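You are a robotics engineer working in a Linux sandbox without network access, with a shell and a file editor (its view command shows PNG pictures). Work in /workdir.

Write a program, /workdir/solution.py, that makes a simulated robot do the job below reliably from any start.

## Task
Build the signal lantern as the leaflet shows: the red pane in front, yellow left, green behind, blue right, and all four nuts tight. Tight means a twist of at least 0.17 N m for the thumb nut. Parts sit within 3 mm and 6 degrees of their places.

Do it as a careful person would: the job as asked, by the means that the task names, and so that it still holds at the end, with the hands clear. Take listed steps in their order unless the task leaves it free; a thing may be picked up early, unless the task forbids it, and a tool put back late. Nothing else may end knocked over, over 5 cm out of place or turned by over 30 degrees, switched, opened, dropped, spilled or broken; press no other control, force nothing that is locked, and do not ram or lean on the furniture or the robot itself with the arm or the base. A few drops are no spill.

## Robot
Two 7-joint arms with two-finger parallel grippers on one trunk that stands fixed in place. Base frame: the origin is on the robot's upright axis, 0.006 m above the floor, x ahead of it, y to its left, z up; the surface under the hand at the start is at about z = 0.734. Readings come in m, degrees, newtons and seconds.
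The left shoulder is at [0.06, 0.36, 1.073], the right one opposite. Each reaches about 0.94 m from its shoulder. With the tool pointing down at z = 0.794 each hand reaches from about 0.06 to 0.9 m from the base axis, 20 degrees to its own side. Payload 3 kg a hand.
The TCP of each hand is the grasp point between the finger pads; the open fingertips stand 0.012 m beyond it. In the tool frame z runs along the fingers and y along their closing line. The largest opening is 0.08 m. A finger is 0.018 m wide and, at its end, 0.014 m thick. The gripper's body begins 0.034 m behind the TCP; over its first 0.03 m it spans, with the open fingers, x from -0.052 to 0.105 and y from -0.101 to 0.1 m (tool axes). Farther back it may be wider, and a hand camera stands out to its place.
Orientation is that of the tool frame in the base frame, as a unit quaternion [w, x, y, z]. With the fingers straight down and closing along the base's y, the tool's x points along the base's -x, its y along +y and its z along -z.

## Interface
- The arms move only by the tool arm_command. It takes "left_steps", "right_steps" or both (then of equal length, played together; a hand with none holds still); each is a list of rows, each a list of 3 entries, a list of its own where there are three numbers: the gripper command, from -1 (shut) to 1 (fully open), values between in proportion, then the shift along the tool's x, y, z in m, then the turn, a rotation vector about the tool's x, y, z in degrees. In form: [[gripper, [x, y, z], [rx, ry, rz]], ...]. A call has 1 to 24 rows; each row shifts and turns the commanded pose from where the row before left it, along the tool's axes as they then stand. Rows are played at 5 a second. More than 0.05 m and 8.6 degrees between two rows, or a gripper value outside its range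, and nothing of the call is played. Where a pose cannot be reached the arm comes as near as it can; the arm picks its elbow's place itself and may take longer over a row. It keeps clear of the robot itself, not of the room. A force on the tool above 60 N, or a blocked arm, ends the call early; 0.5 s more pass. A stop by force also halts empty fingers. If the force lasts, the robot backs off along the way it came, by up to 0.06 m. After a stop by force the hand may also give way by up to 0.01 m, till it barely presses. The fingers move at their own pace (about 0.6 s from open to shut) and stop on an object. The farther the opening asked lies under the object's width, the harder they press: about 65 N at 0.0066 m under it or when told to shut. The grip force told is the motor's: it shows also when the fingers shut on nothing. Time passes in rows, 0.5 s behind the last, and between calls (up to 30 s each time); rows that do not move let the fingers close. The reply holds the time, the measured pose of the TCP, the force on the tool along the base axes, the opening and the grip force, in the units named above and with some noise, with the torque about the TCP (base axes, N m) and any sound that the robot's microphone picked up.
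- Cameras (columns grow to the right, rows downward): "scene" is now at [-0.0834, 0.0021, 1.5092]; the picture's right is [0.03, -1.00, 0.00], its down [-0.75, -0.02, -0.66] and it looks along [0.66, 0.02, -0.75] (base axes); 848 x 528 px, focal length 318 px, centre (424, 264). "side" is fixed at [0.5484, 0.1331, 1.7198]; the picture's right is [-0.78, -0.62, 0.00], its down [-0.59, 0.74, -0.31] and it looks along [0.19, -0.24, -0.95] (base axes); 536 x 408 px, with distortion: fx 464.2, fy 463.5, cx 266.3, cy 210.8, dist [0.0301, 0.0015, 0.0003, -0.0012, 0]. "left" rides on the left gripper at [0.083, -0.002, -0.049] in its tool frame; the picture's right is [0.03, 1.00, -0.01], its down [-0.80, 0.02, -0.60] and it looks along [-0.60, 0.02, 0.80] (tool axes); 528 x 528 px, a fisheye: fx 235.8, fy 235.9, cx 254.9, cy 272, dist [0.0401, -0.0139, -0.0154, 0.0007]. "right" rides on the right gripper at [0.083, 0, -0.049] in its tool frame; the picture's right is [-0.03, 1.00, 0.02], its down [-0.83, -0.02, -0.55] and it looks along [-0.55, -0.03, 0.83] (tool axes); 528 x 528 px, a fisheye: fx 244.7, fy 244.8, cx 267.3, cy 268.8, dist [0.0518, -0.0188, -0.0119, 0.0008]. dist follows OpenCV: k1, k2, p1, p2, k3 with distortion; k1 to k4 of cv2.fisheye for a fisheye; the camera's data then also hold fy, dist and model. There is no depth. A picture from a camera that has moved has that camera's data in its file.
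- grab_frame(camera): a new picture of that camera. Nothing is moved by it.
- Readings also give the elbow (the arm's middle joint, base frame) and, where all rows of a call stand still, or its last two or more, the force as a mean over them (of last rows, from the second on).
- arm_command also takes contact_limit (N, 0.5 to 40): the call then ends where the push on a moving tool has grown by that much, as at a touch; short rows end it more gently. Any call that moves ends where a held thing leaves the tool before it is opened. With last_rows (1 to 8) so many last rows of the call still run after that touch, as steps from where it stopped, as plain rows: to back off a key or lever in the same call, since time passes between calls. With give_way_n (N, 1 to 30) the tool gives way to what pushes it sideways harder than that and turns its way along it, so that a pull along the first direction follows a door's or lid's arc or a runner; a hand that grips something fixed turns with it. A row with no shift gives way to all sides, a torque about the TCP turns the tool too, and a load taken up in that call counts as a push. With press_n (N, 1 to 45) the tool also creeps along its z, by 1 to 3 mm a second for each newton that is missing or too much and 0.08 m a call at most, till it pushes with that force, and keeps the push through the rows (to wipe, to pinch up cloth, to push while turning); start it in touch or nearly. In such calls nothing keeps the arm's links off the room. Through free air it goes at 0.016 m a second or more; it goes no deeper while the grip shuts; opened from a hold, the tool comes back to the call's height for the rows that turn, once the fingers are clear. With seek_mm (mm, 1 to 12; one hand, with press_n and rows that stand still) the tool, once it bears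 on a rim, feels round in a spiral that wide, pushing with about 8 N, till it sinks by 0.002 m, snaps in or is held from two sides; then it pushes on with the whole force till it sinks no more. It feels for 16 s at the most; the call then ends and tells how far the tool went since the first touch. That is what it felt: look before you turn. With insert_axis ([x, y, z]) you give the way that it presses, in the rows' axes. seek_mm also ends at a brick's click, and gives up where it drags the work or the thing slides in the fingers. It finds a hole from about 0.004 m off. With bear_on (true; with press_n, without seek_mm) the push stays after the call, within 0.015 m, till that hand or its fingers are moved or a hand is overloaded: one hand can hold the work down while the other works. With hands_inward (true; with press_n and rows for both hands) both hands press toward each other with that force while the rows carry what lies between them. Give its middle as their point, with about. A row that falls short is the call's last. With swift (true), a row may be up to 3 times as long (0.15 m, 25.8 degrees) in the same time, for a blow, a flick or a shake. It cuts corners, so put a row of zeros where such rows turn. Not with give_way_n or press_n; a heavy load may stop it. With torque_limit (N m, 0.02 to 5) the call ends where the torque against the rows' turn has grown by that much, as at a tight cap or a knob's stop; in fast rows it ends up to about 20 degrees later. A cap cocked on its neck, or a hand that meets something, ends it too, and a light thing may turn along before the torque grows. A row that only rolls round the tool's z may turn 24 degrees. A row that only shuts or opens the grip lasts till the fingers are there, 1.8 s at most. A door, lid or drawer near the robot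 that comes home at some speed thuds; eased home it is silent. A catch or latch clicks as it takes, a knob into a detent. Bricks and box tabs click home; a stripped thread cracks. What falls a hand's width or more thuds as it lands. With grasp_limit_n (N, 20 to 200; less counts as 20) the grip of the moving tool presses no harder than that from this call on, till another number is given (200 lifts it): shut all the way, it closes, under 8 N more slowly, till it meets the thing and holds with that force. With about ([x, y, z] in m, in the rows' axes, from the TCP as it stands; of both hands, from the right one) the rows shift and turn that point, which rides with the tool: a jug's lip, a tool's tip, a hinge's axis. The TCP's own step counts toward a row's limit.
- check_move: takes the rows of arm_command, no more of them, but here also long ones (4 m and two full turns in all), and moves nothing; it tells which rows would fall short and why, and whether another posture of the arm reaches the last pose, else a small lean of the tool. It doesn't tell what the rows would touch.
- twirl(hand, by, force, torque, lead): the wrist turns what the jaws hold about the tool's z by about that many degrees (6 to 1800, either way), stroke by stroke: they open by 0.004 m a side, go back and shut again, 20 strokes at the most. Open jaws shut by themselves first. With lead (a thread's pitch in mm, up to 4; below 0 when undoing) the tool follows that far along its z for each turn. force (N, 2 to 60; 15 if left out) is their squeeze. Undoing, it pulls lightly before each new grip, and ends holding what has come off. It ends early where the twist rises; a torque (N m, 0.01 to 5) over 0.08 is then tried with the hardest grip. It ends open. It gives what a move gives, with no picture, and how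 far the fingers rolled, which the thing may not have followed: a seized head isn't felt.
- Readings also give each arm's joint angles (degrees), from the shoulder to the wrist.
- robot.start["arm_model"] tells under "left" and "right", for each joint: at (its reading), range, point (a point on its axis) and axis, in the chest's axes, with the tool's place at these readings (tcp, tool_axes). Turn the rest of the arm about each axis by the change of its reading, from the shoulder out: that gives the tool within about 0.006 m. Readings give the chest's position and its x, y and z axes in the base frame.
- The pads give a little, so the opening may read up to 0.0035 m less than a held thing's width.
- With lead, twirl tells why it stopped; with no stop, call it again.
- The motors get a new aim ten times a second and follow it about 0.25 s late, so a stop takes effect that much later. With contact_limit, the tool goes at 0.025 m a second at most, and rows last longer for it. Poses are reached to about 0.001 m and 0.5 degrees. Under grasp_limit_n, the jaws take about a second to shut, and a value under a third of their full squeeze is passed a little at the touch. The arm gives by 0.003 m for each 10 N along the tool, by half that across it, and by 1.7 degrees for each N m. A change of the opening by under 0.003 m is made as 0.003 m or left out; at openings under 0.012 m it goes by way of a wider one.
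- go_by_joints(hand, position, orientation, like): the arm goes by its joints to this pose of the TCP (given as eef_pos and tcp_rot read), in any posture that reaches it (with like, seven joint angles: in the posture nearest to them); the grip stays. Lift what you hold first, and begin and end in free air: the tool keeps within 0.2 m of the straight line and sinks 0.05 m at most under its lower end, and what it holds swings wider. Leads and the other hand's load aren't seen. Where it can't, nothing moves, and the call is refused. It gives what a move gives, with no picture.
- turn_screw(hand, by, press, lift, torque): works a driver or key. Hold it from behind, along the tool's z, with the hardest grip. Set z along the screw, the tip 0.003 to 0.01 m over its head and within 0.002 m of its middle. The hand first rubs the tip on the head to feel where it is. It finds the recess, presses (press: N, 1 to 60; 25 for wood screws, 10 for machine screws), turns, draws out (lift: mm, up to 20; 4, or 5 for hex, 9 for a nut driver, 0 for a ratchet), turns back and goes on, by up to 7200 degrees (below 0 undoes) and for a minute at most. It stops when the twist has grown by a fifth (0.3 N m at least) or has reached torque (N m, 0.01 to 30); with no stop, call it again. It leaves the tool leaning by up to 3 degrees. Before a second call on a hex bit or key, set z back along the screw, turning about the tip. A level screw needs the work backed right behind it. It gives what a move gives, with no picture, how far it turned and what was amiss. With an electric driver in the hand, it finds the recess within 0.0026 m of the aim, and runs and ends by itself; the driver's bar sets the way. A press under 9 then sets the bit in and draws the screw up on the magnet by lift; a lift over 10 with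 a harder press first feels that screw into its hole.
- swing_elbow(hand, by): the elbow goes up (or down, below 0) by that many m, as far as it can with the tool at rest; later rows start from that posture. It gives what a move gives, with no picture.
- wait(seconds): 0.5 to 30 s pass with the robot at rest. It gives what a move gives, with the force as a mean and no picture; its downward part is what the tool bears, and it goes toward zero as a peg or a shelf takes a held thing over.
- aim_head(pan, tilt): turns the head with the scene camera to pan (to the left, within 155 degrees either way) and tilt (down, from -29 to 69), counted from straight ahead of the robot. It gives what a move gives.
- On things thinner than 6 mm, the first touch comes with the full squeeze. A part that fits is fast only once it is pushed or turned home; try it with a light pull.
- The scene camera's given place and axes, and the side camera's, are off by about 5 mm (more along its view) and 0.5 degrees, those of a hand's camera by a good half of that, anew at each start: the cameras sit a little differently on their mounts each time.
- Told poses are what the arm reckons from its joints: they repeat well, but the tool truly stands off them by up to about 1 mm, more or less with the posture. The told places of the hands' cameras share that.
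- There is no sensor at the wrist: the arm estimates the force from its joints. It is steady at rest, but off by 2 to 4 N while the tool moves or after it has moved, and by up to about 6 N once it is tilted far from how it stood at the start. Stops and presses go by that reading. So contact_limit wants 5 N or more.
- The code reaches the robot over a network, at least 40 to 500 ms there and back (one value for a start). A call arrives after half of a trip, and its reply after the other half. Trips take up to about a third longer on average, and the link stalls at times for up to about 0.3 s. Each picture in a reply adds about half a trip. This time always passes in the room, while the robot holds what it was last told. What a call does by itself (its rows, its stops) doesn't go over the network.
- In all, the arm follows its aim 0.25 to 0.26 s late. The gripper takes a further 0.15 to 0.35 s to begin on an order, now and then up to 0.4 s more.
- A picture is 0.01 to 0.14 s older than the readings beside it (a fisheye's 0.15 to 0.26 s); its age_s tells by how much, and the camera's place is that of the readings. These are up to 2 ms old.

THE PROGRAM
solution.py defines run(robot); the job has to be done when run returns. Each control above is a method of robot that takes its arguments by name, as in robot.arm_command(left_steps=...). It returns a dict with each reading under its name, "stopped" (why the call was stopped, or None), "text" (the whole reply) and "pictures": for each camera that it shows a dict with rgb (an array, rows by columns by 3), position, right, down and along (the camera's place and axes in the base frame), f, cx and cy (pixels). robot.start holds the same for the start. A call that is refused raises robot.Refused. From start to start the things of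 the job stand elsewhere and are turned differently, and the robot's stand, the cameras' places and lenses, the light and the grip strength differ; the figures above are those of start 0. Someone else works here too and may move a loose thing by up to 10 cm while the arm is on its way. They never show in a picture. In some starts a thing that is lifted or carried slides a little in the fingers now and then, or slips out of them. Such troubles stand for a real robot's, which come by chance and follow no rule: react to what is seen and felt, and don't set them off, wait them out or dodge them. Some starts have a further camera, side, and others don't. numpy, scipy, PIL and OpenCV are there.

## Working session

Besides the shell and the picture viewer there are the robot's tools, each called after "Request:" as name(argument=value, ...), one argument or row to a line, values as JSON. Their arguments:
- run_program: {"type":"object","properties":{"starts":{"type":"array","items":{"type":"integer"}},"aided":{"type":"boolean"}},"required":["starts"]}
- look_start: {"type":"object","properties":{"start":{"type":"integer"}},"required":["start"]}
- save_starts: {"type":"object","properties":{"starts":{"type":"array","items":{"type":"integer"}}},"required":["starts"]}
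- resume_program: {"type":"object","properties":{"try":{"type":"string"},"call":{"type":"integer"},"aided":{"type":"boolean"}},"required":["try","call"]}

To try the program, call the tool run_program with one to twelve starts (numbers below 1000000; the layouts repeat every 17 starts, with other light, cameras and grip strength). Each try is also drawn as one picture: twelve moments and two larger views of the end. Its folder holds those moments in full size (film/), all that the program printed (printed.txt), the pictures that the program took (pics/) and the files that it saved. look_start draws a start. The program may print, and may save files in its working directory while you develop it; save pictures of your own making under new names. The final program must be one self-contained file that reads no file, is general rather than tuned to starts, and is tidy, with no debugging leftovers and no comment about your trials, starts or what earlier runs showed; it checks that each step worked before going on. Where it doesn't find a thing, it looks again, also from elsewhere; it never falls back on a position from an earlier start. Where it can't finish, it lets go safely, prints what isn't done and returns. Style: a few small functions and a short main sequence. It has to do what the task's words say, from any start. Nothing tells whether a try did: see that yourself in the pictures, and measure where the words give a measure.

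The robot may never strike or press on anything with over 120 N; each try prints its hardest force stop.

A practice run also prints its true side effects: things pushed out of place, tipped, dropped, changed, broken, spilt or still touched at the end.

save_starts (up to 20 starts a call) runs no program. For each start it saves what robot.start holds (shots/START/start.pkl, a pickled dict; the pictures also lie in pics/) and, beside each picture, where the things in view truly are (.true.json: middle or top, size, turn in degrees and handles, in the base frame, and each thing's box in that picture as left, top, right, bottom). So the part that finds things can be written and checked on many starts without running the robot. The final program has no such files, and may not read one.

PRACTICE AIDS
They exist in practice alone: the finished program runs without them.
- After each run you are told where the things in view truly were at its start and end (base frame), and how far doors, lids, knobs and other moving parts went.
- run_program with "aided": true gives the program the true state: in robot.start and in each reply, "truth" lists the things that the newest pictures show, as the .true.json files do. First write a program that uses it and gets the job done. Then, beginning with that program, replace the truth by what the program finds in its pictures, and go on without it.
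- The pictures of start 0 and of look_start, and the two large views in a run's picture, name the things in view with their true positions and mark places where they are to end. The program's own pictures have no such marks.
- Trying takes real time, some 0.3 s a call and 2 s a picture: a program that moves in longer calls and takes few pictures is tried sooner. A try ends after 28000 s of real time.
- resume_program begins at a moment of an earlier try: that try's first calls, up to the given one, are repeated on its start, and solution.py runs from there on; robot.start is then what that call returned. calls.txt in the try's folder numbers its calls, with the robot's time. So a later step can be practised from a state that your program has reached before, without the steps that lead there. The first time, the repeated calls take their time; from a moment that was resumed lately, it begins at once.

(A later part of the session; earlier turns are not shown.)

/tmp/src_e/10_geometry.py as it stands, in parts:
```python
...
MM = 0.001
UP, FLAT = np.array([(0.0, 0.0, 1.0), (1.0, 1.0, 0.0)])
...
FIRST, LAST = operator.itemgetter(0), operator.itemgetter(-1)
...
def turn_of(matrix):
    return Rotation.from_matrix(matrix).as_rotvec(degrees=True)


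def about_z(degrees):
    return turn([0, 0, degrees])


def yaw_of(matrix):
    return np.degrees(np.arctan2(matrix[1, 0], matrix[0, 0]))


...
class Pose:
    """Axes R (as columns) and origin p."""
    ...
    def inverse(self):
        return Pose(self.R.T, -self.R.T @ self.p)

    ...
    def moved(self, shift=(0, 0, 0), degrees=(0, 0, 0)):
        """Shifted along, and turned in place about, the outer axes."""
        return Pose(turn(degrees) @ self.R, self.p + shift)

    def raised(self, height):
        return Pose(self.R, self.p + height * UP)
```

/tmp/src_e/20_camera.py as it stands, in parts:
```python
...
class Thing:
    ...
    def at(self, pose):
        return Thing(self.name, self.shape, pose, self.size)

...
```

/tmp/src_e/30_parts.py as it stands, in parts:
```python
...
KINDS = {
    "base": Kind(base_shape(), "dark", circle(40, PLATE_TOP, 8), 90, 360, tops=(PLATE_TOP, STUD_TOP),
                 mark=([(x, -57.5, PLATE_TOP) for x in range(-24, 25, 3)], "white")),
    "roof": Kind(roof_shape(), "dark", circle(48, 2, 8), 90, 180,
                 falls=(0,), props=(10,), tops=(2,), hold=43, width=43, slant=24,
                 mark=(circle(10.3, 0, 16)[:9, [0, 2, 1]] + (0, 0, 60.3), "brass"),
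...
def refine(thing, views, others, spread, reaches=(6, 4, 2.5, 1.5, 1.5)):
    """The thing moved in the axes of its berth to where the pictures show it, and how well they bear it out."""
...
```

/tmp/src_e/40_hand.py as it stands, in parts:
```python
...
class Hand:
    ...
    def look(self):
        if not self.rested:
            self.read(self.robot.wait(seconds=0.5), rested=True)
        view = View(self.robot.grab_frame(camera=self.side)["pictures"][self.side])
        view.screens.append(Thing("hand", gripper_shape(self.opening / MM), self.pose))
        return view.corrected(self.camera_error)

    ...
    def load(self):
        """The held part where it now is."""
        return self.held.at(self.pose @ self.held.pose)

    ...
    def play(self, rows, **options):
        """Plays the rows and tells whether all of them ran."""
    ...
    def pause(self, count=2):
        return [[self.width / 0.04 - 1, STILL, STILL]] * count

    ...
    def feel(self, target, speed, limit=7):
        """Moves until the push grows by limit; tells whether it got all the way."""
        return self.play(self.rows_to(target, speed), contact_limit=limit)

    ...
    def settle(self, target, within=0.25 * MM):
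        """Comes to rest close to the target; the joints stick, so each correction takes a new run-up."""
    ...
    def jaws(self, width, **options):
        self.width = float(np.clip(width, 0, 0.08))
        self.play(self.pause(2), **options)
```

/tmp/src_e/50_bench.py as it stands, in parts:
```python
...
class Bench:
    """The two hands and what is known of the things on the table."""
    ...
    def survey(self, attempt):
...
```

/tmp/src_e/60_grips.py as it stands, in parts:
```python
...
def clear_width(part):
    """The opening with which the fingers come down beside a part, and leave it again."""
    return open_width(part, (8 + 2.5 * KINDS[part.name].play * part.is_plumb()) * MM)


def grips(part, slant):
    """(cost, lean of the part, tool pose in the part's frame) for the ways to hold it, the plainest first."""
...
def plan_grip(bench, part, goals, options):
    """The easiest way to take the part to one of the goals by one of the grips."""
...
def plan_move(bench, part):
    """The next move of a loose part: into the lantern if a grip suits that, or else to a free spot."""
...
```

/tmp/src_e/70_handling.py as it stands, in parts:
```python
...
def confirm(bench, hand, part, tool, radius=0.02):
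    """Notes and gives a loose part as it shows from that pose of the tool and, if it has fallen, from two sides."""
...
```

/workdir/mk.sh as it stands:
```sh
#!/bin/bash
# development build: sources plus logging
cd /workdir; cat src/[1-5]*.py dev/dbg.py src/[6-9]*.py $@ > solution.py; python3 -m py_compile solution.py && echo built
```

```bash
cd /workdir && ls runs/041_start627/pics | grep png | tr '\n' ' ' | cut -c1-1500; cat runs/041_start615/calls.txt | wc -l; ls runs/041_start615/pics | grep png | sed -n 80,125p | tr '\n' ' '; grep -n -i -E "force|stop" runs/041_start601/calls.txt | head; cat runs/041_start601/printed.txt
```

```text
000_left.png 000_right.png 000_scene.png 000_side.png 007_left.png 012_left.png 019_right.png 024_right.png 029_right.png 034_right.png 040_right.png 045_right.png 054_left.png 059_left.png 064_left.png 069_left.png 077_left.png 090_left.png 092_right.png 095_left.png 096_right.png 103_left.png 104_right.png 111_left.png 112_right.png 117_left.png 130_left.png 131_right.png 135_left.png 136_right.png 155_left.png 156_right.png 160_left.png 174_left.png 175_right.png 178_left.png 179_right.png 194_left.png 195_right.png 199_left.png 211_left.png 212_right.png 215_left.png 216_right.png 235_left.png 236_right.png 240_left.png 252_left.png 253_right.png 256_left.png 257_right.png 276_left.png 277_right.png 283_right.png 295_right.png 297_left.png 300_right.png 301_left.png 318_right.png 319_left.png 324_right.png 339_right.png 340_left.png 344_right.png 345_left.png 361_right.png 362_left.png 366_right.png 376_right.png 377_left.png 381_right.png 382_left.png 395_right.png 396_left.png 401_right.png 411_right.png 412_left.png 415_right.png 416_left.png 433_right.png 434_left.png 442_left.png 457_left.png 459_right.png 462_left.png 463_right.png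 480_left.png 481_right.png 487_left.png 491_left.png 498_right.png 502_right.png 506_right.png 511_right.png 517_left.png 521_left.png 528_left.png 532_left.png 538_right.png 542_right.png 546_right.png 550_right.png 558_left.png 562_left.png 567_left.png 577_left.png 579_right.png 582_left.png 583_right.png 600_left.png 601_right.png 607
1058
375_right.png 389_right.png 390_left.png 393_right.png 394_left.png 411_right.png 412_left.png 416_right.png 420_right.png 433_right.png 434_left.png 437_right.png 438_left.png 452_right.png 453_left.png 458_right.png 469_right.png 470_left.png 473_right.png 474_left.png 491_right.png 492_left.png 501_left.png 505_left.png 511_right.png 516_right.png 520_right.png 525_right.png 531_left.png 535_left.png 542_left.png 546_left.png 552_right.png 556_right.png 560_right.png 564_right.png 571_left.png 575_left.png 581_left.png 586_left.png 592_right.png 596_right.png 600_right.png 605_right.png 611_left.png 615_left.png The lantern is built and its nuts are tight.
```

```bash
cd /workdir && python3 -c "
import cv2,numpy as np
f=['627/pics/480_left','627/pics/481_right','627/pics/506_right','615/pics/491_right','615/pics/492_left','615/pics/520_right']
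I=[cv2.imread('runs/041_start'+x+'.png') for x in f]
cv2.imwrite('pics/a.png',np.vstack([np.hstack(I[:3]),np.hstack(I[3:])]))"; ./mk.sh
```

```text
built
```

View /workdir/pics/a.png

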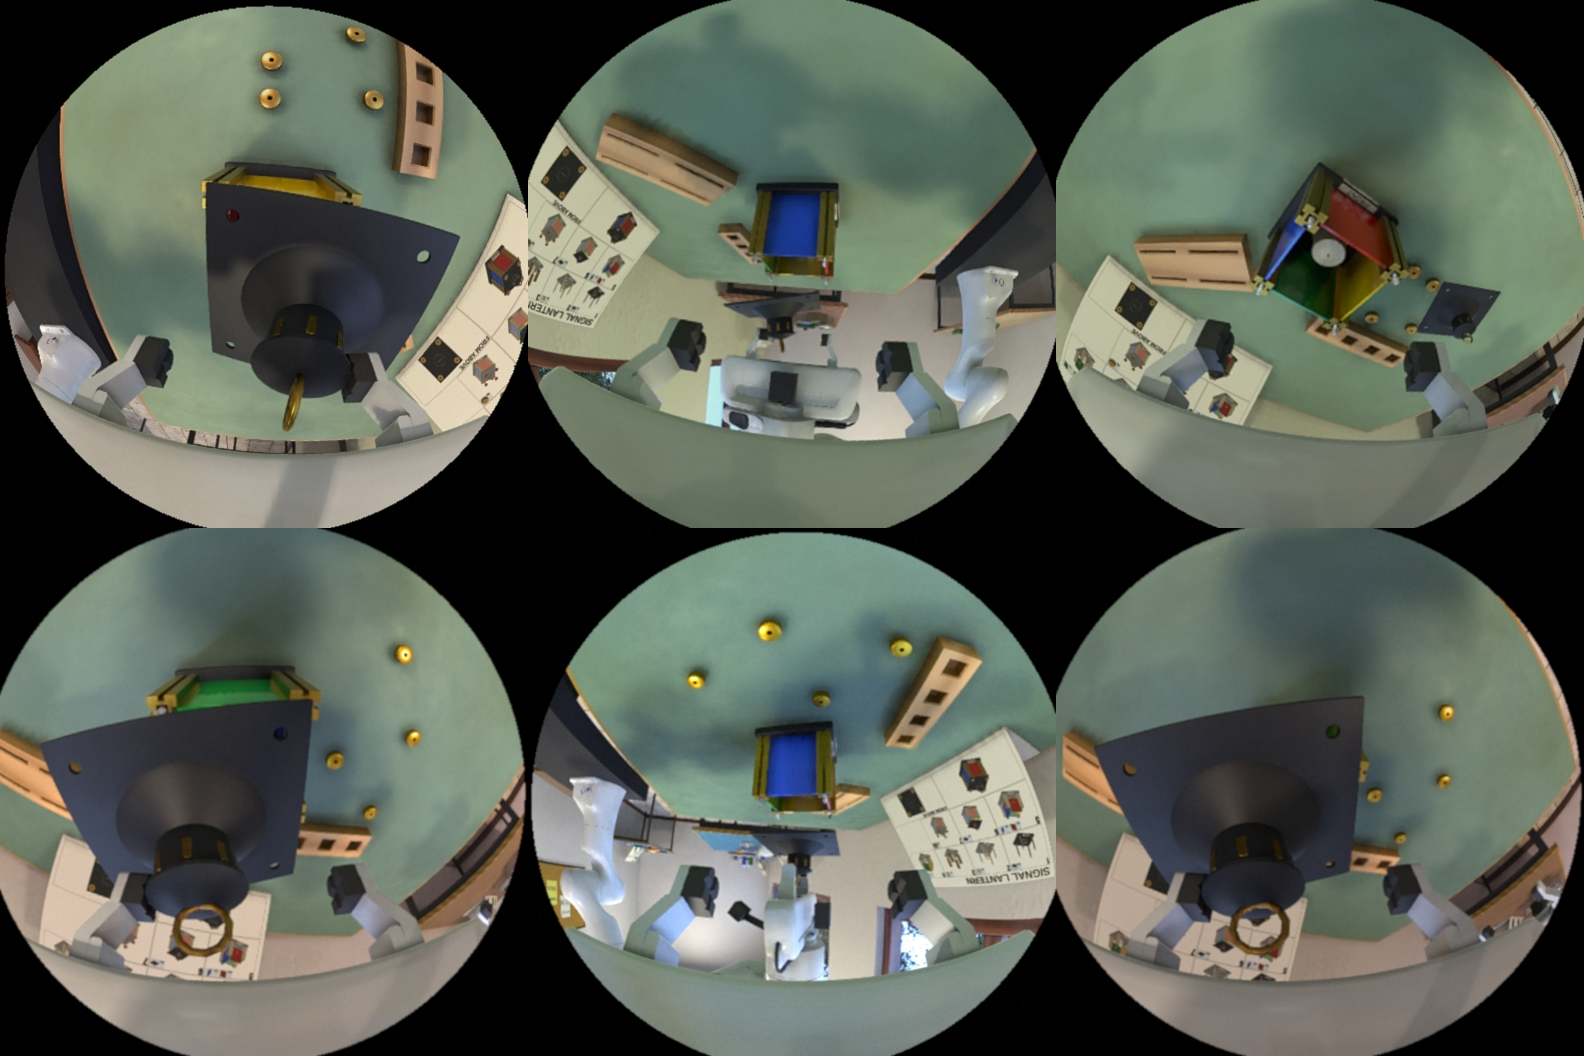

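```bash
cd /workdir && python3 -c "
import cv2,numpy as np
f=[('627/pics/480_left',(350,380)),('627/pics/462_left',(310,385)),('627/pics/480_left',(150,365)),('615/pics/491_right',(140,365)),('615/pics/473_right',(200,380)),('615/pics/491_right',(345,360))]
I=[]
for x,(u,v) in f:
    im=cv2.imread('runs/041_start'+x+'.png')[v-45:v+45,u-45:u+45]
    I.append((255*(cv2.resize(im,(500,500),interpolation=cv2.INTER_CUBIC)/255.)**.5).astype(np.uint8))
cv2.imwrite('pics/a.png',np.vstack([np.hstack(I[:3]),np.hstack(I[3:])]))"
```

```text
(no output)
```

View /workdir/pics/a.png

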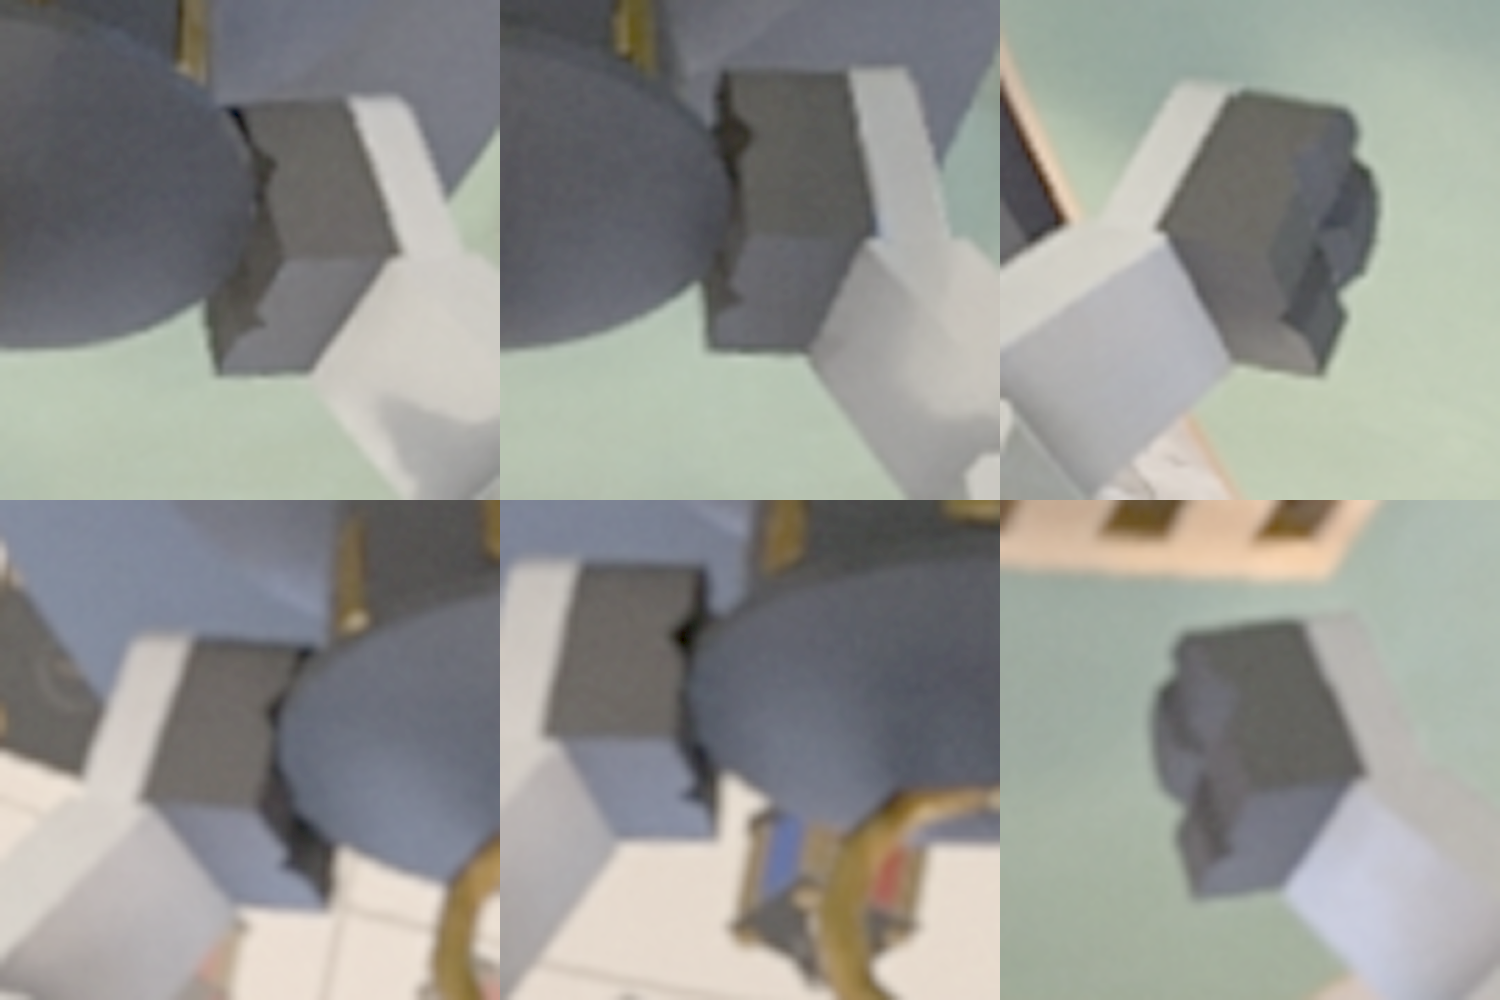

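```bash
cd /workdir && for d in runs/0*_start*/; do [ -f $d/log.txt ] && grep -q "home? roof" $d/log.txt && { n=$(grep -n "home? roof" $d/log.txt | head -1 | cut -d: -f1); echo -n "$d "; sed -n "1,${n}p" $d/log.txt | grep " w " | tail -1 | sed 's/.* F / F /' | cut -c1-90; }; done; n=$(grep -n "home? roof" runs/040_start525/log.txt | head -1 | cut -d: -f1); sed -n "$((n-24)),$((n+8))p" runs/040_start525/log.txt | cut -c1-220
```

```text
runs/016_start0/  F [ 1.8  0.6 -1.6] T [0.05 0.19 0.06] w 0.0412 36.2 stopped in row 7 (right hand): TOUCH
runs/016_start1/  F [-0.1  0.3  0.1] T [ 0.   -0.14  0.  ] w 0.0418 36.3 stopped in row 7 (right hand): TOU
runs/016_start13/  F [-2.8 -2.1  5.8] T [ 0.12 -0.22  0.23] w 0.0451 34.5 
runs/016_start5/  F [ 0.   2.2 -0.4] T [-0.1  -0.14  0.13] w 0.0427 34.1 stopped in row 7 (right hand): TOU
runs/017_start12/  F [-0.8 -1.6  0.6] T [-0.15 -0.1   0.02] w 0.0416 39.6 stopped in row 7 (left hand): TOUC
runs/019_start23/  F [-0.6 -0.5 -0.1] T [-0.02  0.03 -0.01] w 0.0452 31.6 stopped in row 8 (left hand): TOUC
runs/019_start27/  F [0.2 2.2 0.3] T [-0.13 -0.01 -0.01] w 0.043 38.4 stopped in row 8 (right hand): TOUCH
runs/019_start7/  F [-0.4  1.4  2.4] T [-0.3  -0.23  0.02] w 0.0427 31.8 stopped in row 8 (right hand): TOU
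runs/023_start206/  F [-0.8  0.9  0.2] T [ 0.   -0.23  0.37] w 0.0415 36.4 stopped in row 5 (right hand): TOU
runs/023_start207/  F [-0.3 -0.7 -1.6] T [ 0.11  0.11 -0.01] w 0.0432 33.4 stopped in row 8 (right hand): TOU
runs/023_start208/  F [ 0.9 -0.9  8.1] T [ 0.24  0.03 -0.11] w 0.0426 32.1 
runs/023_start212/  F [-2.4  0.7  5.1] T [-0.18  0.01  0.24] w 0.0433 38.8 
runs/023_start215/  F [-1.  -0.7  6.1] T [ 0.11 -0.07 -0.02] w 0.043 32.8 
runs/023_start219/  F [ 1.5 -1.8 -0.5] T [0.16 0.06 0.04] w 0.042 35.8 stopped in row 8 (left hand): TOUCH
runs/032_start346/  F [-0.1 -0.5 -4. ] T [-0.08  0.21  0.03] w 0.0462 33.1 j3 19.0 stopped in row 8 (left han
runs/032_start349/  F [0.6 2.  2. ] T [-0.38 -0.21  0.14] w 0.0455 42.9 j3 14.7 stopped in row 8 (right hand)
runs/032_start350/  F [ 0.9 -1.6  2.5] T [-0.1   0.3   0.09] w 0.0432 34.5 j3 -4.5 stopped in row 8 (right ha
runs/032_start352/  F [ 0.4 -0.3 -3.1] T [0.29 0.05 0.12] w 0.042 40.0 j3 29.7 stopped in row 8 (left hand): 
runs/040_start517/  F [ 1.3  0.8 -0.5] T [-0.1   0.13  0.15] w 0.0435 36.0 j3 -0.2 stopped in row 7 (right ha
runs/040_start525/  F [ 0.3  0.1 -0.1] T [-0.04 -0.04 -0.07] w 0.0407 40.3 j3 18.9 stopped in row 8 (left han
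[390]      base  | held None
[390] fitted? blue 0.6996 [0.052 1.148 0.   ] [0] 
[390]      play post [ 47.981 -48.477  15.075] 0.18
[390]      play post [48.398 48.249 15.068] 0.0474
[390]      play post [-48.29  -48.169  15.088] 0.5714
[390]      play post [-48.279  48.249  15.098] -2.2003
[390] plan roof 0.1 0 -> 0 0.114
[390] take roof left 42 0.0 0.1091 lean 0.0 0.0
[391] unwind right [ 29.4 -23.8 -59.9 135.5 -23.7  59.2 -60.4] [ 0.45  -0.62   1.041]
[392]    . go_by_joints right {'hand': 'right', 'position': [0.45, -0.62, 1.041373382251054], 'orientation': [5.64531451195232e-17, -0.3826834323650898, 0.9238795325112867, 2.331562910995659e-17], 'like': [-33.6900675259
[392]      -> [-32.1 -11.4  -1.4 136.1  -0.6  55.4 -78. ]
[397] spot roof [0.921] [-0.269  0.128  0.   ] 
[407]    . arm_command left {'contact_limit': 8} p [ 479.2 -190.9  784.2] F [-1.2 -0.5  0.5] T [-0.03 -0.07  0.18] w 0.058 0.0 j3 13.8 
[408]    . arm_command left {'grasp_limit_n': 40} p [ 479.2 -191.2  784.6] F [-0.4 -0.9  2.4] T [0.11 0.11 0.  ] w 0.0413 40.2 j3 13.7 
[410]    . arm_command left {'contact_limit': 40} p [ 478.9 -191.2  813. ] F [-0.4  0.3 -2.8] T [0.06 0.01 0.  ] w 0.0413 40.2 j3 14.4 
[417] slide 0.9088 0.9088 [-0.145  0.066  0.93 ] [0.172 1.177 0.115]
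[417] sight [ 0.15  0.1  -0.15  0.09 -0.26  0.04  0.18 -0.07  0.14  0.09  0.36  0.49  0.99] 0.79 [0.98 0.66 1.   0.92 0.   0.85 0.   0.59 0.87 0.51 0.81 0.3 ]
[417]      base  | held 
[421] slide 0.799 0.799 [0.147 0.215 0.505] [-0.043 -0.049  0.029]
[421] sight [ 0.05  0.02 -0.05 -0.   -0.08 -0.01  0.04  0.13 -0.1  -0.01  0.47  0.68  0.78] 0.81 [0.95 0.44 0.86 0.89 0.   0.86 0.   0.59 0.92 0.34 0.86 0.  ]
[421]      base  | held 
[429]    . arm_command left {'contact_limit': 7} p [551.5   3.  905.8] F [-0.2  0.2 -1.1] T [0.2  0.23 0.15] w 0.0407 40.0 j3 19.1 
[430]    . arm_command left {'contact_limit': 10} p [551.5   3.1 902.1] F [ 0.2  0.  -1.2] T [0.06 0.2  0.16] w 0.0407 39.9 j3 19.0 
[431]    . arm_command left {'contact_limit': 7} p [552.2   2.4 899. ] F [ 0.3  0.1 -0.1] T [-0.04 -0.04 -0.07] w 0.0407 40.3 j3 18.9 stopped in row 8 (left hand): TOUCH
[431] home? roof [ 0.643 -0.505  0.16 ]
[431] home? roof [ 0.643 -0.505  0.16 ]
[431] home? roof [ 0.643 -0.505  0.16 ]
[433]    . arm_command left {'contact_limit': 10} p [552.    3.1 923.2] F [-0.6  0.4 -0.9] T [-0.04  0.12 -0.11] w 0.0587 0.2 j3 19.6 
[438] sight [ 0.    0.    0.    0.    0.    0.   -1.5  -0.71  0.3   0.03 -0.94  0.48  0.8 ] 0.8 [0.77 0.98 0.   0.87 0.   0.61 0.84 0.   0.21 0.   0.93 0.7 ]
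[438]      base  | held None
[438] fitted? roof 0.7849 [-0.073 -0.032  0.   ] [0] 
[438]      play post [ 47.981 -48.469  15.076] 0.3249
[438]      play post [48.396 48.251 15.069] -0.0047
```

```bash
cd /workdir && python3 -c "
import json,glob
f=sorted(glob.glob('shots/0/pics/*scene*.true.json')+glob.glob('shots/0/*scene*.true.json'))[0]
d=json.load(open(f)); 
for t in (d if isinstance(d,list) else d.get('things',d)):
    if 'roof' in t['name']: print(t)
"; grep -n "def take" -A42 src/70_handling.py; cat dev/ed.py
cat > dev/x7.py <<'EOF'

def run(robot):
    bench = Bench(robot)
    bench.survey(0)
    roof = next(t for t in bench.loose if t.name == 'roof')
    plan = plan_move(bench, roof); hand = plan.hand; grip = plan.stance @ plan.grip
    print('size', bench.size, hand.side)
    def where(roof):
        v = bench.look(hand)
        best = max((refine(roof.at(roof.pose.moved(k * MM * hand.pose.R[:, 1])), [v], [], (4, 4, 0.5, 0.5, 0.5, 5)) for k in range(-20, 21, 5)), key=LAST)
        return best[0].at(Pose(about_z(yaw_of(best[0].pose.R)), best[0].pose.p * FLAT + bench.level * UP))
    roof = confirm(bench, hand, roof, (roof.pose @ grip).raised(0.055))
    for force, dz in [(40, 0), (40, 0), (20, 0), (20, 0), (25, 0), (30, 0), (35, 0), (40, 1), (40, -1), (50, 0), (200, 0), (20, 1), (20, -1), (20, 2), (20, -2),
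                      (40, 5), (200, 5), (40, 6), (200, 6), (200, 7), (200, 4), (200, 3)]:
        tool = (roof.pose @ grip).raised(dz * MM)
        hand.jaws(clear_width(roof))
        hand.settle(tool.raised(0.027), 0.5 * MM)
        hand.feel(hand.aim.raised(-0.027), 0.025, 8)
        hand.jaws(0, grasp_limit_n=force); hand.play(hand.pause(3)); w = hand.opening
        hand.feel(hand.aim.raised(0.015), 0.025, 40); w2 = hand.opening
        hand.feel(hand.aim.raised(-0.012), 0.025, 8)
        hand.feel(hand.aim.raised(-0.007), 0.005, 7); w3 = hand.opening
        roof = where(roof)
        hand.jaws(0.07)
        new = where(roof); y = (new.pose.p - hand.pose.p) @ hand.pose.R[:, 1] / MM
        print(force, dz, 'w %.1f %.1f %.1f' % (w / MM, w2 / MM, w3 / MM), 'y %.1f' % y, end=' ')
        roof = new
        if abs(y) > 6:
            for push in (8, 14, 20, 30):
                z = hand.pose.p[2]
                ok = hand.feel(hand.aim.raised(-0.012), 0.008, push); print('| push', push, ok, 'dz %.1f' % ((hand.pose.p[2] - z) / MM), end=' ')
                hand.feel(hand.aim.raised(z - hand.aim.p[2]), 0.02, 30)
                hand.feel(hand.aim.moved(y * MM * hand.pose.R[:, 1]), 0.02, 30)
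                roof = where(roof); y = (roof.pose.p - hand.pose.p) @ hand.pose.R[:, 1] / MM; print('y %.1f' % y, end=' ')
                if abs(y) < 6: break
        print()
        hand.feel(hand.aim.raised(0.03), 0.025, 30)
EOF
./mk.sh dev/x7.py
```

```text
{'name': 'lantern roof', 'centre': [0.457, -0.063, 0.769], 'size': [0.123, 0.123, 0.07], 'yaw': -107.0, 'tilt': 0, 'foot_top_z': [0.734, 0.804], 'box': [423, 279, 474, 323]}
74:def take(bench, plan):
75-    """Grips the part and lifts it a little. If it is seen to have shifted, only notes that."""
76-    part, hand, grip = plan.part, plan.hand, plan.stance @ plan.grip
77-    DBG('take', part.name, hand.side, round(hand.heading(part.pose @ grip)[1]), 180 - tilt_of((part.pose @ grip).R), hand.spare(part.pose @ grip), 'lean', tilt_of(plan.stance.R), plan.grip.p[0])
78-    tool = part.pose @ grip
79-    back = UP if abs(tool.R[2, 1]) < 0.15 else -tool.R[:, 2]
80-    over = tool.moved(0.055 * back)
81-    if part.name in PANES:  # from straight behind only its edge would show
82-        over = max((over @ Pose(None, (0, y, 0)) for y in (-0.035, 0.035)), key=lambda p: hand.spare(p) + 9 * p.p[2])
83-    seen = confirm(bench, hand, part, over)
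84-    if has_moved(part, seen):
85-        return False
86-    hand.jaws(clear_width(part))
87-    hand.go(hand.within_reach((seen.pose @ grip).moved(0.05 * back)))
88-    hand.settle((seen.pose @ grip).moved(0.027 * back), 0.5 * MM)
89-    if not hand.feel(hand.aim.moved(-0.027 * back), 0.025, 8):
90-        hand.blocked.append(tool)
91-        raise Trouble(f"the fingers met something beside the {part.name}")
92-    hand.jaws(0, grasp_limit_n=40)
93-    hand.play(hand.pause(3))
94-    hand.held = part.at(plan.grip.inverse())
95-    check_hold(hand)
96-    bench.replace(seen)
97-    hand.feel(hand.aim.raised(0.028), 0.025, 40)
98-    check_hold(hand)
99-    return True
100-
101-
102-def release(hand, part):
103-    hand.jaws(clear_width(part))
104-    hand.held = None
105-    if not hand.feel(hand.aim.raised(0.025), 0.025, 10):
106-        raise Trouble(f"the fingers do not come off the {part.name}")
107-    hand.go(hand.within_reach(hand.aim.raised(0.03)), speed=0.1)
108-
109-
110-def choose_goal(bench, hand, goals):
111-    cost, goal = easiest_goal(bench, hand, hand.held, hand.held.pose.inverse(), goals)
112-    if cost == np.inf:
113-        raise Trouble(f"the {hand.held.name} cannot be placed as it sits in the hand")
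114-    return goal
115-
116-
import re
def sub(f,a,b):
    f='/workdir/'+f; s=open(f).read(); assert s.count(a)==1,(f,a,s.count(a)); open(f,'w').write(s.replace(a,b))
def func(f,name,new):
    """replace a top-level function (or delete it if new is empty)"""
    f='/workdir/'+f; s=open(f).read()
    m=re.search(r'^def %s\(.*?(?=^def |^class |^# ---|^@|\Z)'%name,s,re.S|re.M); assert m,name
    open(f,'w').write(s[:m.start()]+(new.strip('\n')+'\n\n\n' if new else '')+s[m.end():])
def meth(f,name,new):
    f='/workdir/'+f; s=open(f).read()
    m=re.search(r'^    def %s\(.*?\n(?=\n    def |\n    @|\n\n|\n?\Z)'%name,s,re.S|re.M); assert m,name
    open(f,'w').write(s[:m.start()]+(new.strip('\n')+'\n' if new else '')+s[m.end()+(0 if new else 1):])
built
```

Request:
run_program(
  starts=[627,615,608],
  aided=true,
)

```text
start 627: the program ran to its end; ended at 623 s after 428 calls; force stops 2, the hardest at 60 N; side effects: none; picture: runs/042_start627/film.png
truly, at the start (base frame, m): lantern base middle [0.552, 0.003, 0.804], turned -92.0 degrees; lantern candle middle [0.825, 0.005, 0.767], turned -2.0 degrees; corner post middle [0.716, 0.254, 0.796], turned -87.0 degrees; corner post middle [0.718, 0.202, 0.796], turned -95.0 degrees; corner post middle [0.72, 0.15, 0.796], turned 92.0 degrees; corner post middle [0.722, 0.098, 0.796], turned 92.0 degrees; blue pane middle [0.791, -0.181, 0.795], turned 124.0 degrees; red pane middle [0.744, -0.213, 0.795], turned -56.0 degrees; green pane middle [0.729, -0.09, 0.795], turned -56.0 degrees; yellow pane middle [0.682, -0.122, 0.795], turned 124.0 degrees; lantern roof middle [0.479, -0.191, 0.776], turned 124.0 degrees; thumb nut middle [0.658, 0.151, 0.748], turned -79.0 degrees; thumb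 nut middle [0.636, 0.232, 0.748], turned -60.0 degrees; thumb nut middle [0.546, 0.181, 0.748], turned -78.0 degrees; thumb nut middle [0.546, 0.137, 0.748], turned 45.0 degrees; pane rack middle [0.736, -0.152, 0.753], turned -56.0 degrees
truly, at the end (base frame, m): lantern base middle [0.552, 0.003, 0.804], turned -92.0 degrees; lantern candle middle [0.825, 0.005, 0.767], turned -2.0 degrees; corner post middle [0.716, 0.254, 0.796], turned -87.0 degrees; corner post middle [0.718, 0.202, 0.796], turned -95.0 degrees; corner post middle [0.72, 0.15, 0.796], turned 92.0 degrees; corner post middle [0.722, 0.098, 0.796], turned 92.0 degrees; blue pane middle [0.791, -0.181, 0.795], turned 124.0 degrees; red pane middle [0.744, -0.213, 0.795], turned -56.0 degrees; green pane middle [0.729, -0.09, 0.795], turned -56.0 degrees; yellow pane middle [0.682, -0.122, 0.795], turned 124.0 degrees; lantern roof middle [0.468, -0.203, 0.776], turned 123.0 degrees; thumb nut middle [0.658, 0.151, 0.748], turned -79.0 degrees; thumb nut middle [0.636, 0.232, 0.748], turned -60.0 degrees; thumb nut middle [0.546, 0.181, 0.748], turned -78.0 degrees; thumb nut middle [0.546, 0.137, 0.748], turned 45.0 degrees; pane rack middle [0.736, -0.152, 0.753], turned -56.0 degrees
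size 0.000982026262676855 left
40 0 w 42.4 42.4 42.4 y -0.2 
40 0 w 42.4 42.4 42.4 y -0.2 
20 0 w 42.8 42.8 42.6 y -13.0 | push 8 False dz -0.4 y 0.0 
20 0 w 42.8 42.8 42.8 y 12.9 | push 8 False dz -0.3 y 12.8 | push 14 False dz -7.4 y 0.1 
25 0 w 42.8 42.8 42.8 y 0.3 
30 0 w 42.4 42.4 42.4 y -12.8 | push 8 False dz -7.6 y -0.3 
35 0 w 42.4 42.2 42.2 y -1.5 
40 1 w 42.4 42.4 42.4 y 1.0 
40 -1 w 42.4 42.4 42.4 y -0.1 
50 0 w 42.4 42.4 42.4 y -0.1 
200 0 w 42.4 42.4 42.4 y 0.1 
20 1 w 42.8 42.8 42.6 y -13.2 | push 8 False dz -7.6 y 0.0 
20 -1 w 42.8 42.8 42.8 y -0.2 
20 2 w 42.8 42.8 42.8 y -0.5 
20 -2 w 42.8 42.8 42.8 y -0.4 
40 5 w 42.4 42.4 42.4 y 0.4 
200 5 w 42.4 42.4 42.4 y 0.3 
40 6 w 42.4 42.4 42.4 y -0.2 
200 6 w 42.4 42.4 42.4 y -0.1 
200 7 w 42.4 42.4 42.4 y -0.2 
200 4 w 42.4 42.4 42.4 y -0.1 
200 3 w 42.4 42.4 42.4 y -0.6

start 615: the program ran to its end; ended at 692 s after 432 calls; force stops 0; side effects: none; picture: runs/042_start615/film.png
truly, at the start (base frame, m): lantern base middle [0.679, -0.026, 0.797], turned 114.0 degrees; lantern candle middle [0.523, -0.076, 0.759], turned 95.0 degrees; corner post middle [0.761, 0.244, 0.789], turned 10.0 degrees; corner post middle [0.772, 0.192, 0.789], turned 102.0 degrees; corner post middle [0.783, 0.141, 0.789], turned 102.0 degrees; corner post middle [0.793, 0.089, 0.789], turned 102.0 degrees; blue pane middle [0.78, -0.338, 0.788], turned 84.0 degrees; red pane middle [0.848, -0.232, 0.788], turned -96.0 degrees; green pane middle [0.791, -0.226, 0.788], turned 84.0 degrees; yellow pane middle [0.837, -0.343, 0.788], turned -96.0 degrees; lantern roof middle [0.584, -0.306, 0.769], turned -67.0 degrees; thumb nut middle [0.641, 0.123, 0.74], turned -58.0 degrees; thumb nut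 middle [0.696, 0.234, 0.74], turned -151.0 degrees; thumb nut middle [0.478, 0.132, 0.74], turned 47.0 degrees; thumb nut middle [0.563, 0.215, 0.74], turned 122.0 degrees; post rack middle [0.777, 0.167, 0.744], turned -78.0 degrees
truly, at the end (base frame, m): lantern base middle [0.679, -0.026, 0.797], turned 114.0 degrees; lantern candle middle [0.523, -0.076, 0.759], turned 95.0 degrees; corner post middle [0.761, 0.244, 0.789], turned 10.0 degrees; corner post middle [0.772, 0.192, 0.789], turned 102.0 degrees; corner post middle [0.783, 0.141, 0.789], turned 102.0 degrees; corner post middle [0.793, 0.089, 0.789], turned 102.0 degrees; blue pane middle [0.78, -0.338, 0.788], turned 84.0 degrees; red pane middle [0.848, -0.232, 0.788], turned -96.0 degrees; green pane middle [0.791, -0.226, 0.788], turned 84.0 degrees; yellow pane middle [0.837, -0.343, 0.788], turned -96.0 degrees; lantern roof middle [0.607, -0.357, 0.769], turned -67.0 degrees; thumb nut middle [0.641, 0.123, 0.74], turned -58.0 degrees; thumb nut middle [0.696, 0.234, 0.74], turned -151.0 degrees; thumb nut middle [0.478, 0.132, 0.74], turned 47.0 degrees; thumb nut middle [0.563, 0.215, 0.74], turned 122.0 degrees; pane rack middle [0.814, -0.285, 0.745], turned -96.0 degrees
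size 0.0010072235547908884 right
40 0 w 42.8 42.8 42.8 y 0.2 
40 0 w 42.8 42.8 42.8 y 0.4 
20 0 w 43.2 43.2 43.2 y 0.7 
20 0 w 43.2 43.2 43.2 y 0.4 
25 0 w 43.2 43.2 43.2 y 0.5 
30 0 w 43.2 43.2 43.2 y 0.3 
35 0 w 42.8 42.8 42.8 y 0.6 
40 1 w 42.8 42.8 42.8 y -13.1 | push 8 False dz -0.1 y -13.2 | push 14 False dz -0.2 y -13.1 | push 20 False dz -0.3 y -12.6 | push 30 True dz -1.4 y -12.5 
40 -1 w 42.8 42.8 42.5 y -12.3 | push 8 False dz -6.9 y 0.3 
50 0 w 42.8 42.8 42.8 y 0.8 
200 0 w 42.8 42.8 42.8 y 0.5 
20 1 w 43.2 43.2 43.2 y 0.8 
20 -1 w 43.2 43.2 43.2 y 0.6 
20 2 w 43.2 43.2 43.2 y 0.5 
20 -2 w 43.2 43.2 43.2 y 0.5 
40 5 w 42.8 42.8 42.8 y 0.4 
200 5 w 42.8 42.8 42.8 y 0.4 
40 6 w 42.8 42.8 42.8 y 0.5 
200 6 w 42.8 42.8 42.8 y 0.6 
200 7 w 42.5 42.5 42.2 y 7.0 | push 8 True dz -12.0 y 0.1 
200 4 w 42.8 42.8 42.8 y 1.1 
200 3 w 42.8 42.8 42.8 y 0.5

start 608: the program ran to its end; ended at 648 s after 429 calls; force stops 0; side effects: none; picture: runs/042_start608/film.png
truly, at the start (base frame, m): lantern base middle [0.773, -0.118, 0.806], turned -86.0 degrees; lantern candle middle [0.848, 0.082, 0.766], turned -170.0 degrees; corner post middle [0.732, 0.213, 0.798], turned -179.0 degrees; corner post middle [0.731, 0.157, 0.798], turned 89.0 degrees; corner post middle [0.73, 0.1, 0.798], turned 89.0 degrees; corner post middle [0.729, 0.044, 0.798], turned -85.0 degrees; blue pane middle [0.738, -0.441, 0.797], turned 80.0 degrees; red pane middle [0.697, -0.313, 0.797], turned 80.0 degrees; green pane middle [0.758, -0.324, 0.797], turned 80.0 degrees; yellow pane middle [0.677, -0.431, 0.797], turned 80.0 degrees; lantern roof middle [0.467, -0.167, 0.776], turned -165.0 degrees; thumb nut middle [0.582, 0.05, 0.745], turned -89.0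 degrees; thumb nut middle [0.488, 0.017, 0.745], turned -113.0 degrees; thumb nut middle [0.483, 0.109, 0.745], turned -75.0 degrees; thumb nut middle [0.58, 0.199, 0.745], turned -130.0 degrees; pane rack middle [0.718, -0.377, 0.751], turned -100.0 degrees
truly, at the end (base frame, m): lantern base middle [0.773, -0.118, 0.806], turned -86.0 degrees; lantern candle middle [0.848, 0.082, 0.766], turned -170.0 degrees; corner post middle [0.732, 0.213, 0.798], turned -179.0 degrees; corner post middle [0.731, 0.157, 0.798], turned 89.0 degrees; corner post middle [0.73, 0.1, 0.798], turned 89.0 degrees; corner post middle [0.729, 0.044, 0.798], turned -85.0 degrees; blue pane middle [0.738, -0.441, 0.797], turned 80.0 degrees; red pane middle [0.697, -0.313, 0.797], turned 80.0 degrees; green pane middle [0.758, -0.324, 0.797], turned 80.0 degrees; yellow pane middle [0.677, -0.431, 0.797], turned 80.0 degrees; lantern roof middle [0.462, -0.158, 0.776], turned -166.0 degrees; thumb nut middle [0.582, 0.05, 0.745], turned -89.0 degrees; thumb nut middle [0.488, 0.017, 0.745], turned -113.0 degrees; thumb nut middle [0.483, 0.109, 0.745], turned -75.0 degrees; thumb nut middle [0.58, 0.199, 0.745], turned -130.0 degrees; post rack middle [0.73, 0.128, 0.75], turned -91.0 degrees
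size 0.0010821933384149323 right
40 0 w 45.9 45.9 45.9 y -0.3 
40 0 w 45.9 45.9 45.9 y -0.3 
20 0 w 46.2 46.2 46.2 y -0.5 
20 0 w 46.2 46.2 46.2 y 0.2 
25 0 w 46.2 46.2 46.2 y 0.0 
30 0 w 46.2 46.2 46.2 y -0.1 
35 0 w 45.9 45.9 45.9 y -0.6 
40 1 w 45.9 45.9 45.9 y 0.2 
40 -1 w 45.9 45.9 45.9 y -0.3 
50 0 w 45.9 45.9 45.9 y -0.0 
200 0 w 45.9 45.9 45.9 y -0.0 
20 1 w 46.2 46.2 46.2 y -0.4 
20 -1 w 46.2 46.2 46.2 y 0.2 
20 2 w 46.2 46.2 46.2 y 0.1 
20 -2 w 46.2 46.2 46.2 y -0.3 
40 5 w 45.9 45.9 45.9 y 0.0 
200 5 w 45.9 45.9 45.9 y -0.1 
40 6 w 45.9 45.9 45.9 y 0.4 
200 6 w 45.9 45.9 45.9 y -0.4 
200 7 w 45.9 45.9 45.9 y 0.1 
200 4 w 45.6 45.3 45.3 y 11.5 | push 8 False dz -5.3 y 0.7 
200 3 w 45.9 45.9 45.9 y 0.2
```

```bash
cd /workdir && cat > dev/x7.py <<'EOF'

def run(robot):
    bench = Bench(robot)
    bench.survey(0)
    k = KINDS['roof']; k.hold, k.width = 64, 4
    roof = next(t for t in bench.loose if t.name == 'roof')
    plan = plan_grip(bench, roof, [roof.pose], [g for g in grips(roof, 24) if abs(g[2].R[1, 1]) > .9]); hand = plan.hand; grip = plan.stance @ plan.grip
    print('size', bench.size, hand.side)
    def where(roof, flat=True, ks=range(-20, 21, 5)):
        v = bench.look(hand)
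        best = max((refine(roof.at(roof.pose.moved(k * MM * hand.pose.R[:, 1])), [v], [], (4, 4, 0.5, 0.5, 0.5, 5) if flat else (4, 4, 4, 5, 5, 5)) for k in ks), key=LAST)
        return best[0].at(Pose(about_z(yaw_of(best[0].pose.R)), best[0].pose.p * FLAT + bench.level * UP)) if flat else best[0]
    roof = confirm(bench, hand, roof, (roof.pose @ grip).raised(0.055))
    for force, dx, dz in [(40, 0, 0), (40, 1.5, 0), (40, -1.5, 0), (40, 0, -1), (40, 0, 1), (40, 0, 2), (40, 1.5, 2), (40, -1.5, 2), (40, 0, 3), (40, 0, 4), (40, 1.5, 4), (40, 0, 6), (40, 0, 8), (200, 0, 0), (200, 0, 1), (200, 0, 2), (20, 0, 1)]:
        tool = (roof.pose @ grip @ Pose(None, (dx * MM, 0, 0))).raised(dz * MM)
        hand.jaws(clear_width(roof))
        hand.settle(tool.raised(0.027), 0.5 * MM)
        ok = hand.feel(hand.aim.raised(-0.027), 0.025, 8)
        hand.jaws(0, grasp_limit_n=force); hand.play(hand.pause(3)); w = hand.opening
        rel = hand.pose.inverse() @ roof.pose
        hand.feel(hand.aim.raised(0.015), 0.025, 40); w2 = hand.opening
        nominal = roof.at(hand.pose @ rel); seen = where(nominal, False, [0]); d = nominal.pose.inverse() @ seen.pose
        hand.feel(hand.aim.raised(-0.012), 0.025, 8)
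        hand.feel(hand.aim.raised(-0.007), 0.005, 7); w3 = hand.opening
        hand.jaws(0.03)
        roof = where(roof); y = (roof.pose.p - hand.pose.p) @ hand.pose.R[:, 1] / MM
        print(force, dx, dz, ok, 'w %.1f %.1f %.1f' % (w / MM, w2 / MM, w3 / MM), (d.p / MM).round(1), turn_of(d.R).round(1), 'y %.1f' % y)
        hand.feel(hand.aim.raised(0.03), 0.025, 30)
EOF
./mk.sh dev/x7.py
```

```text
built
```

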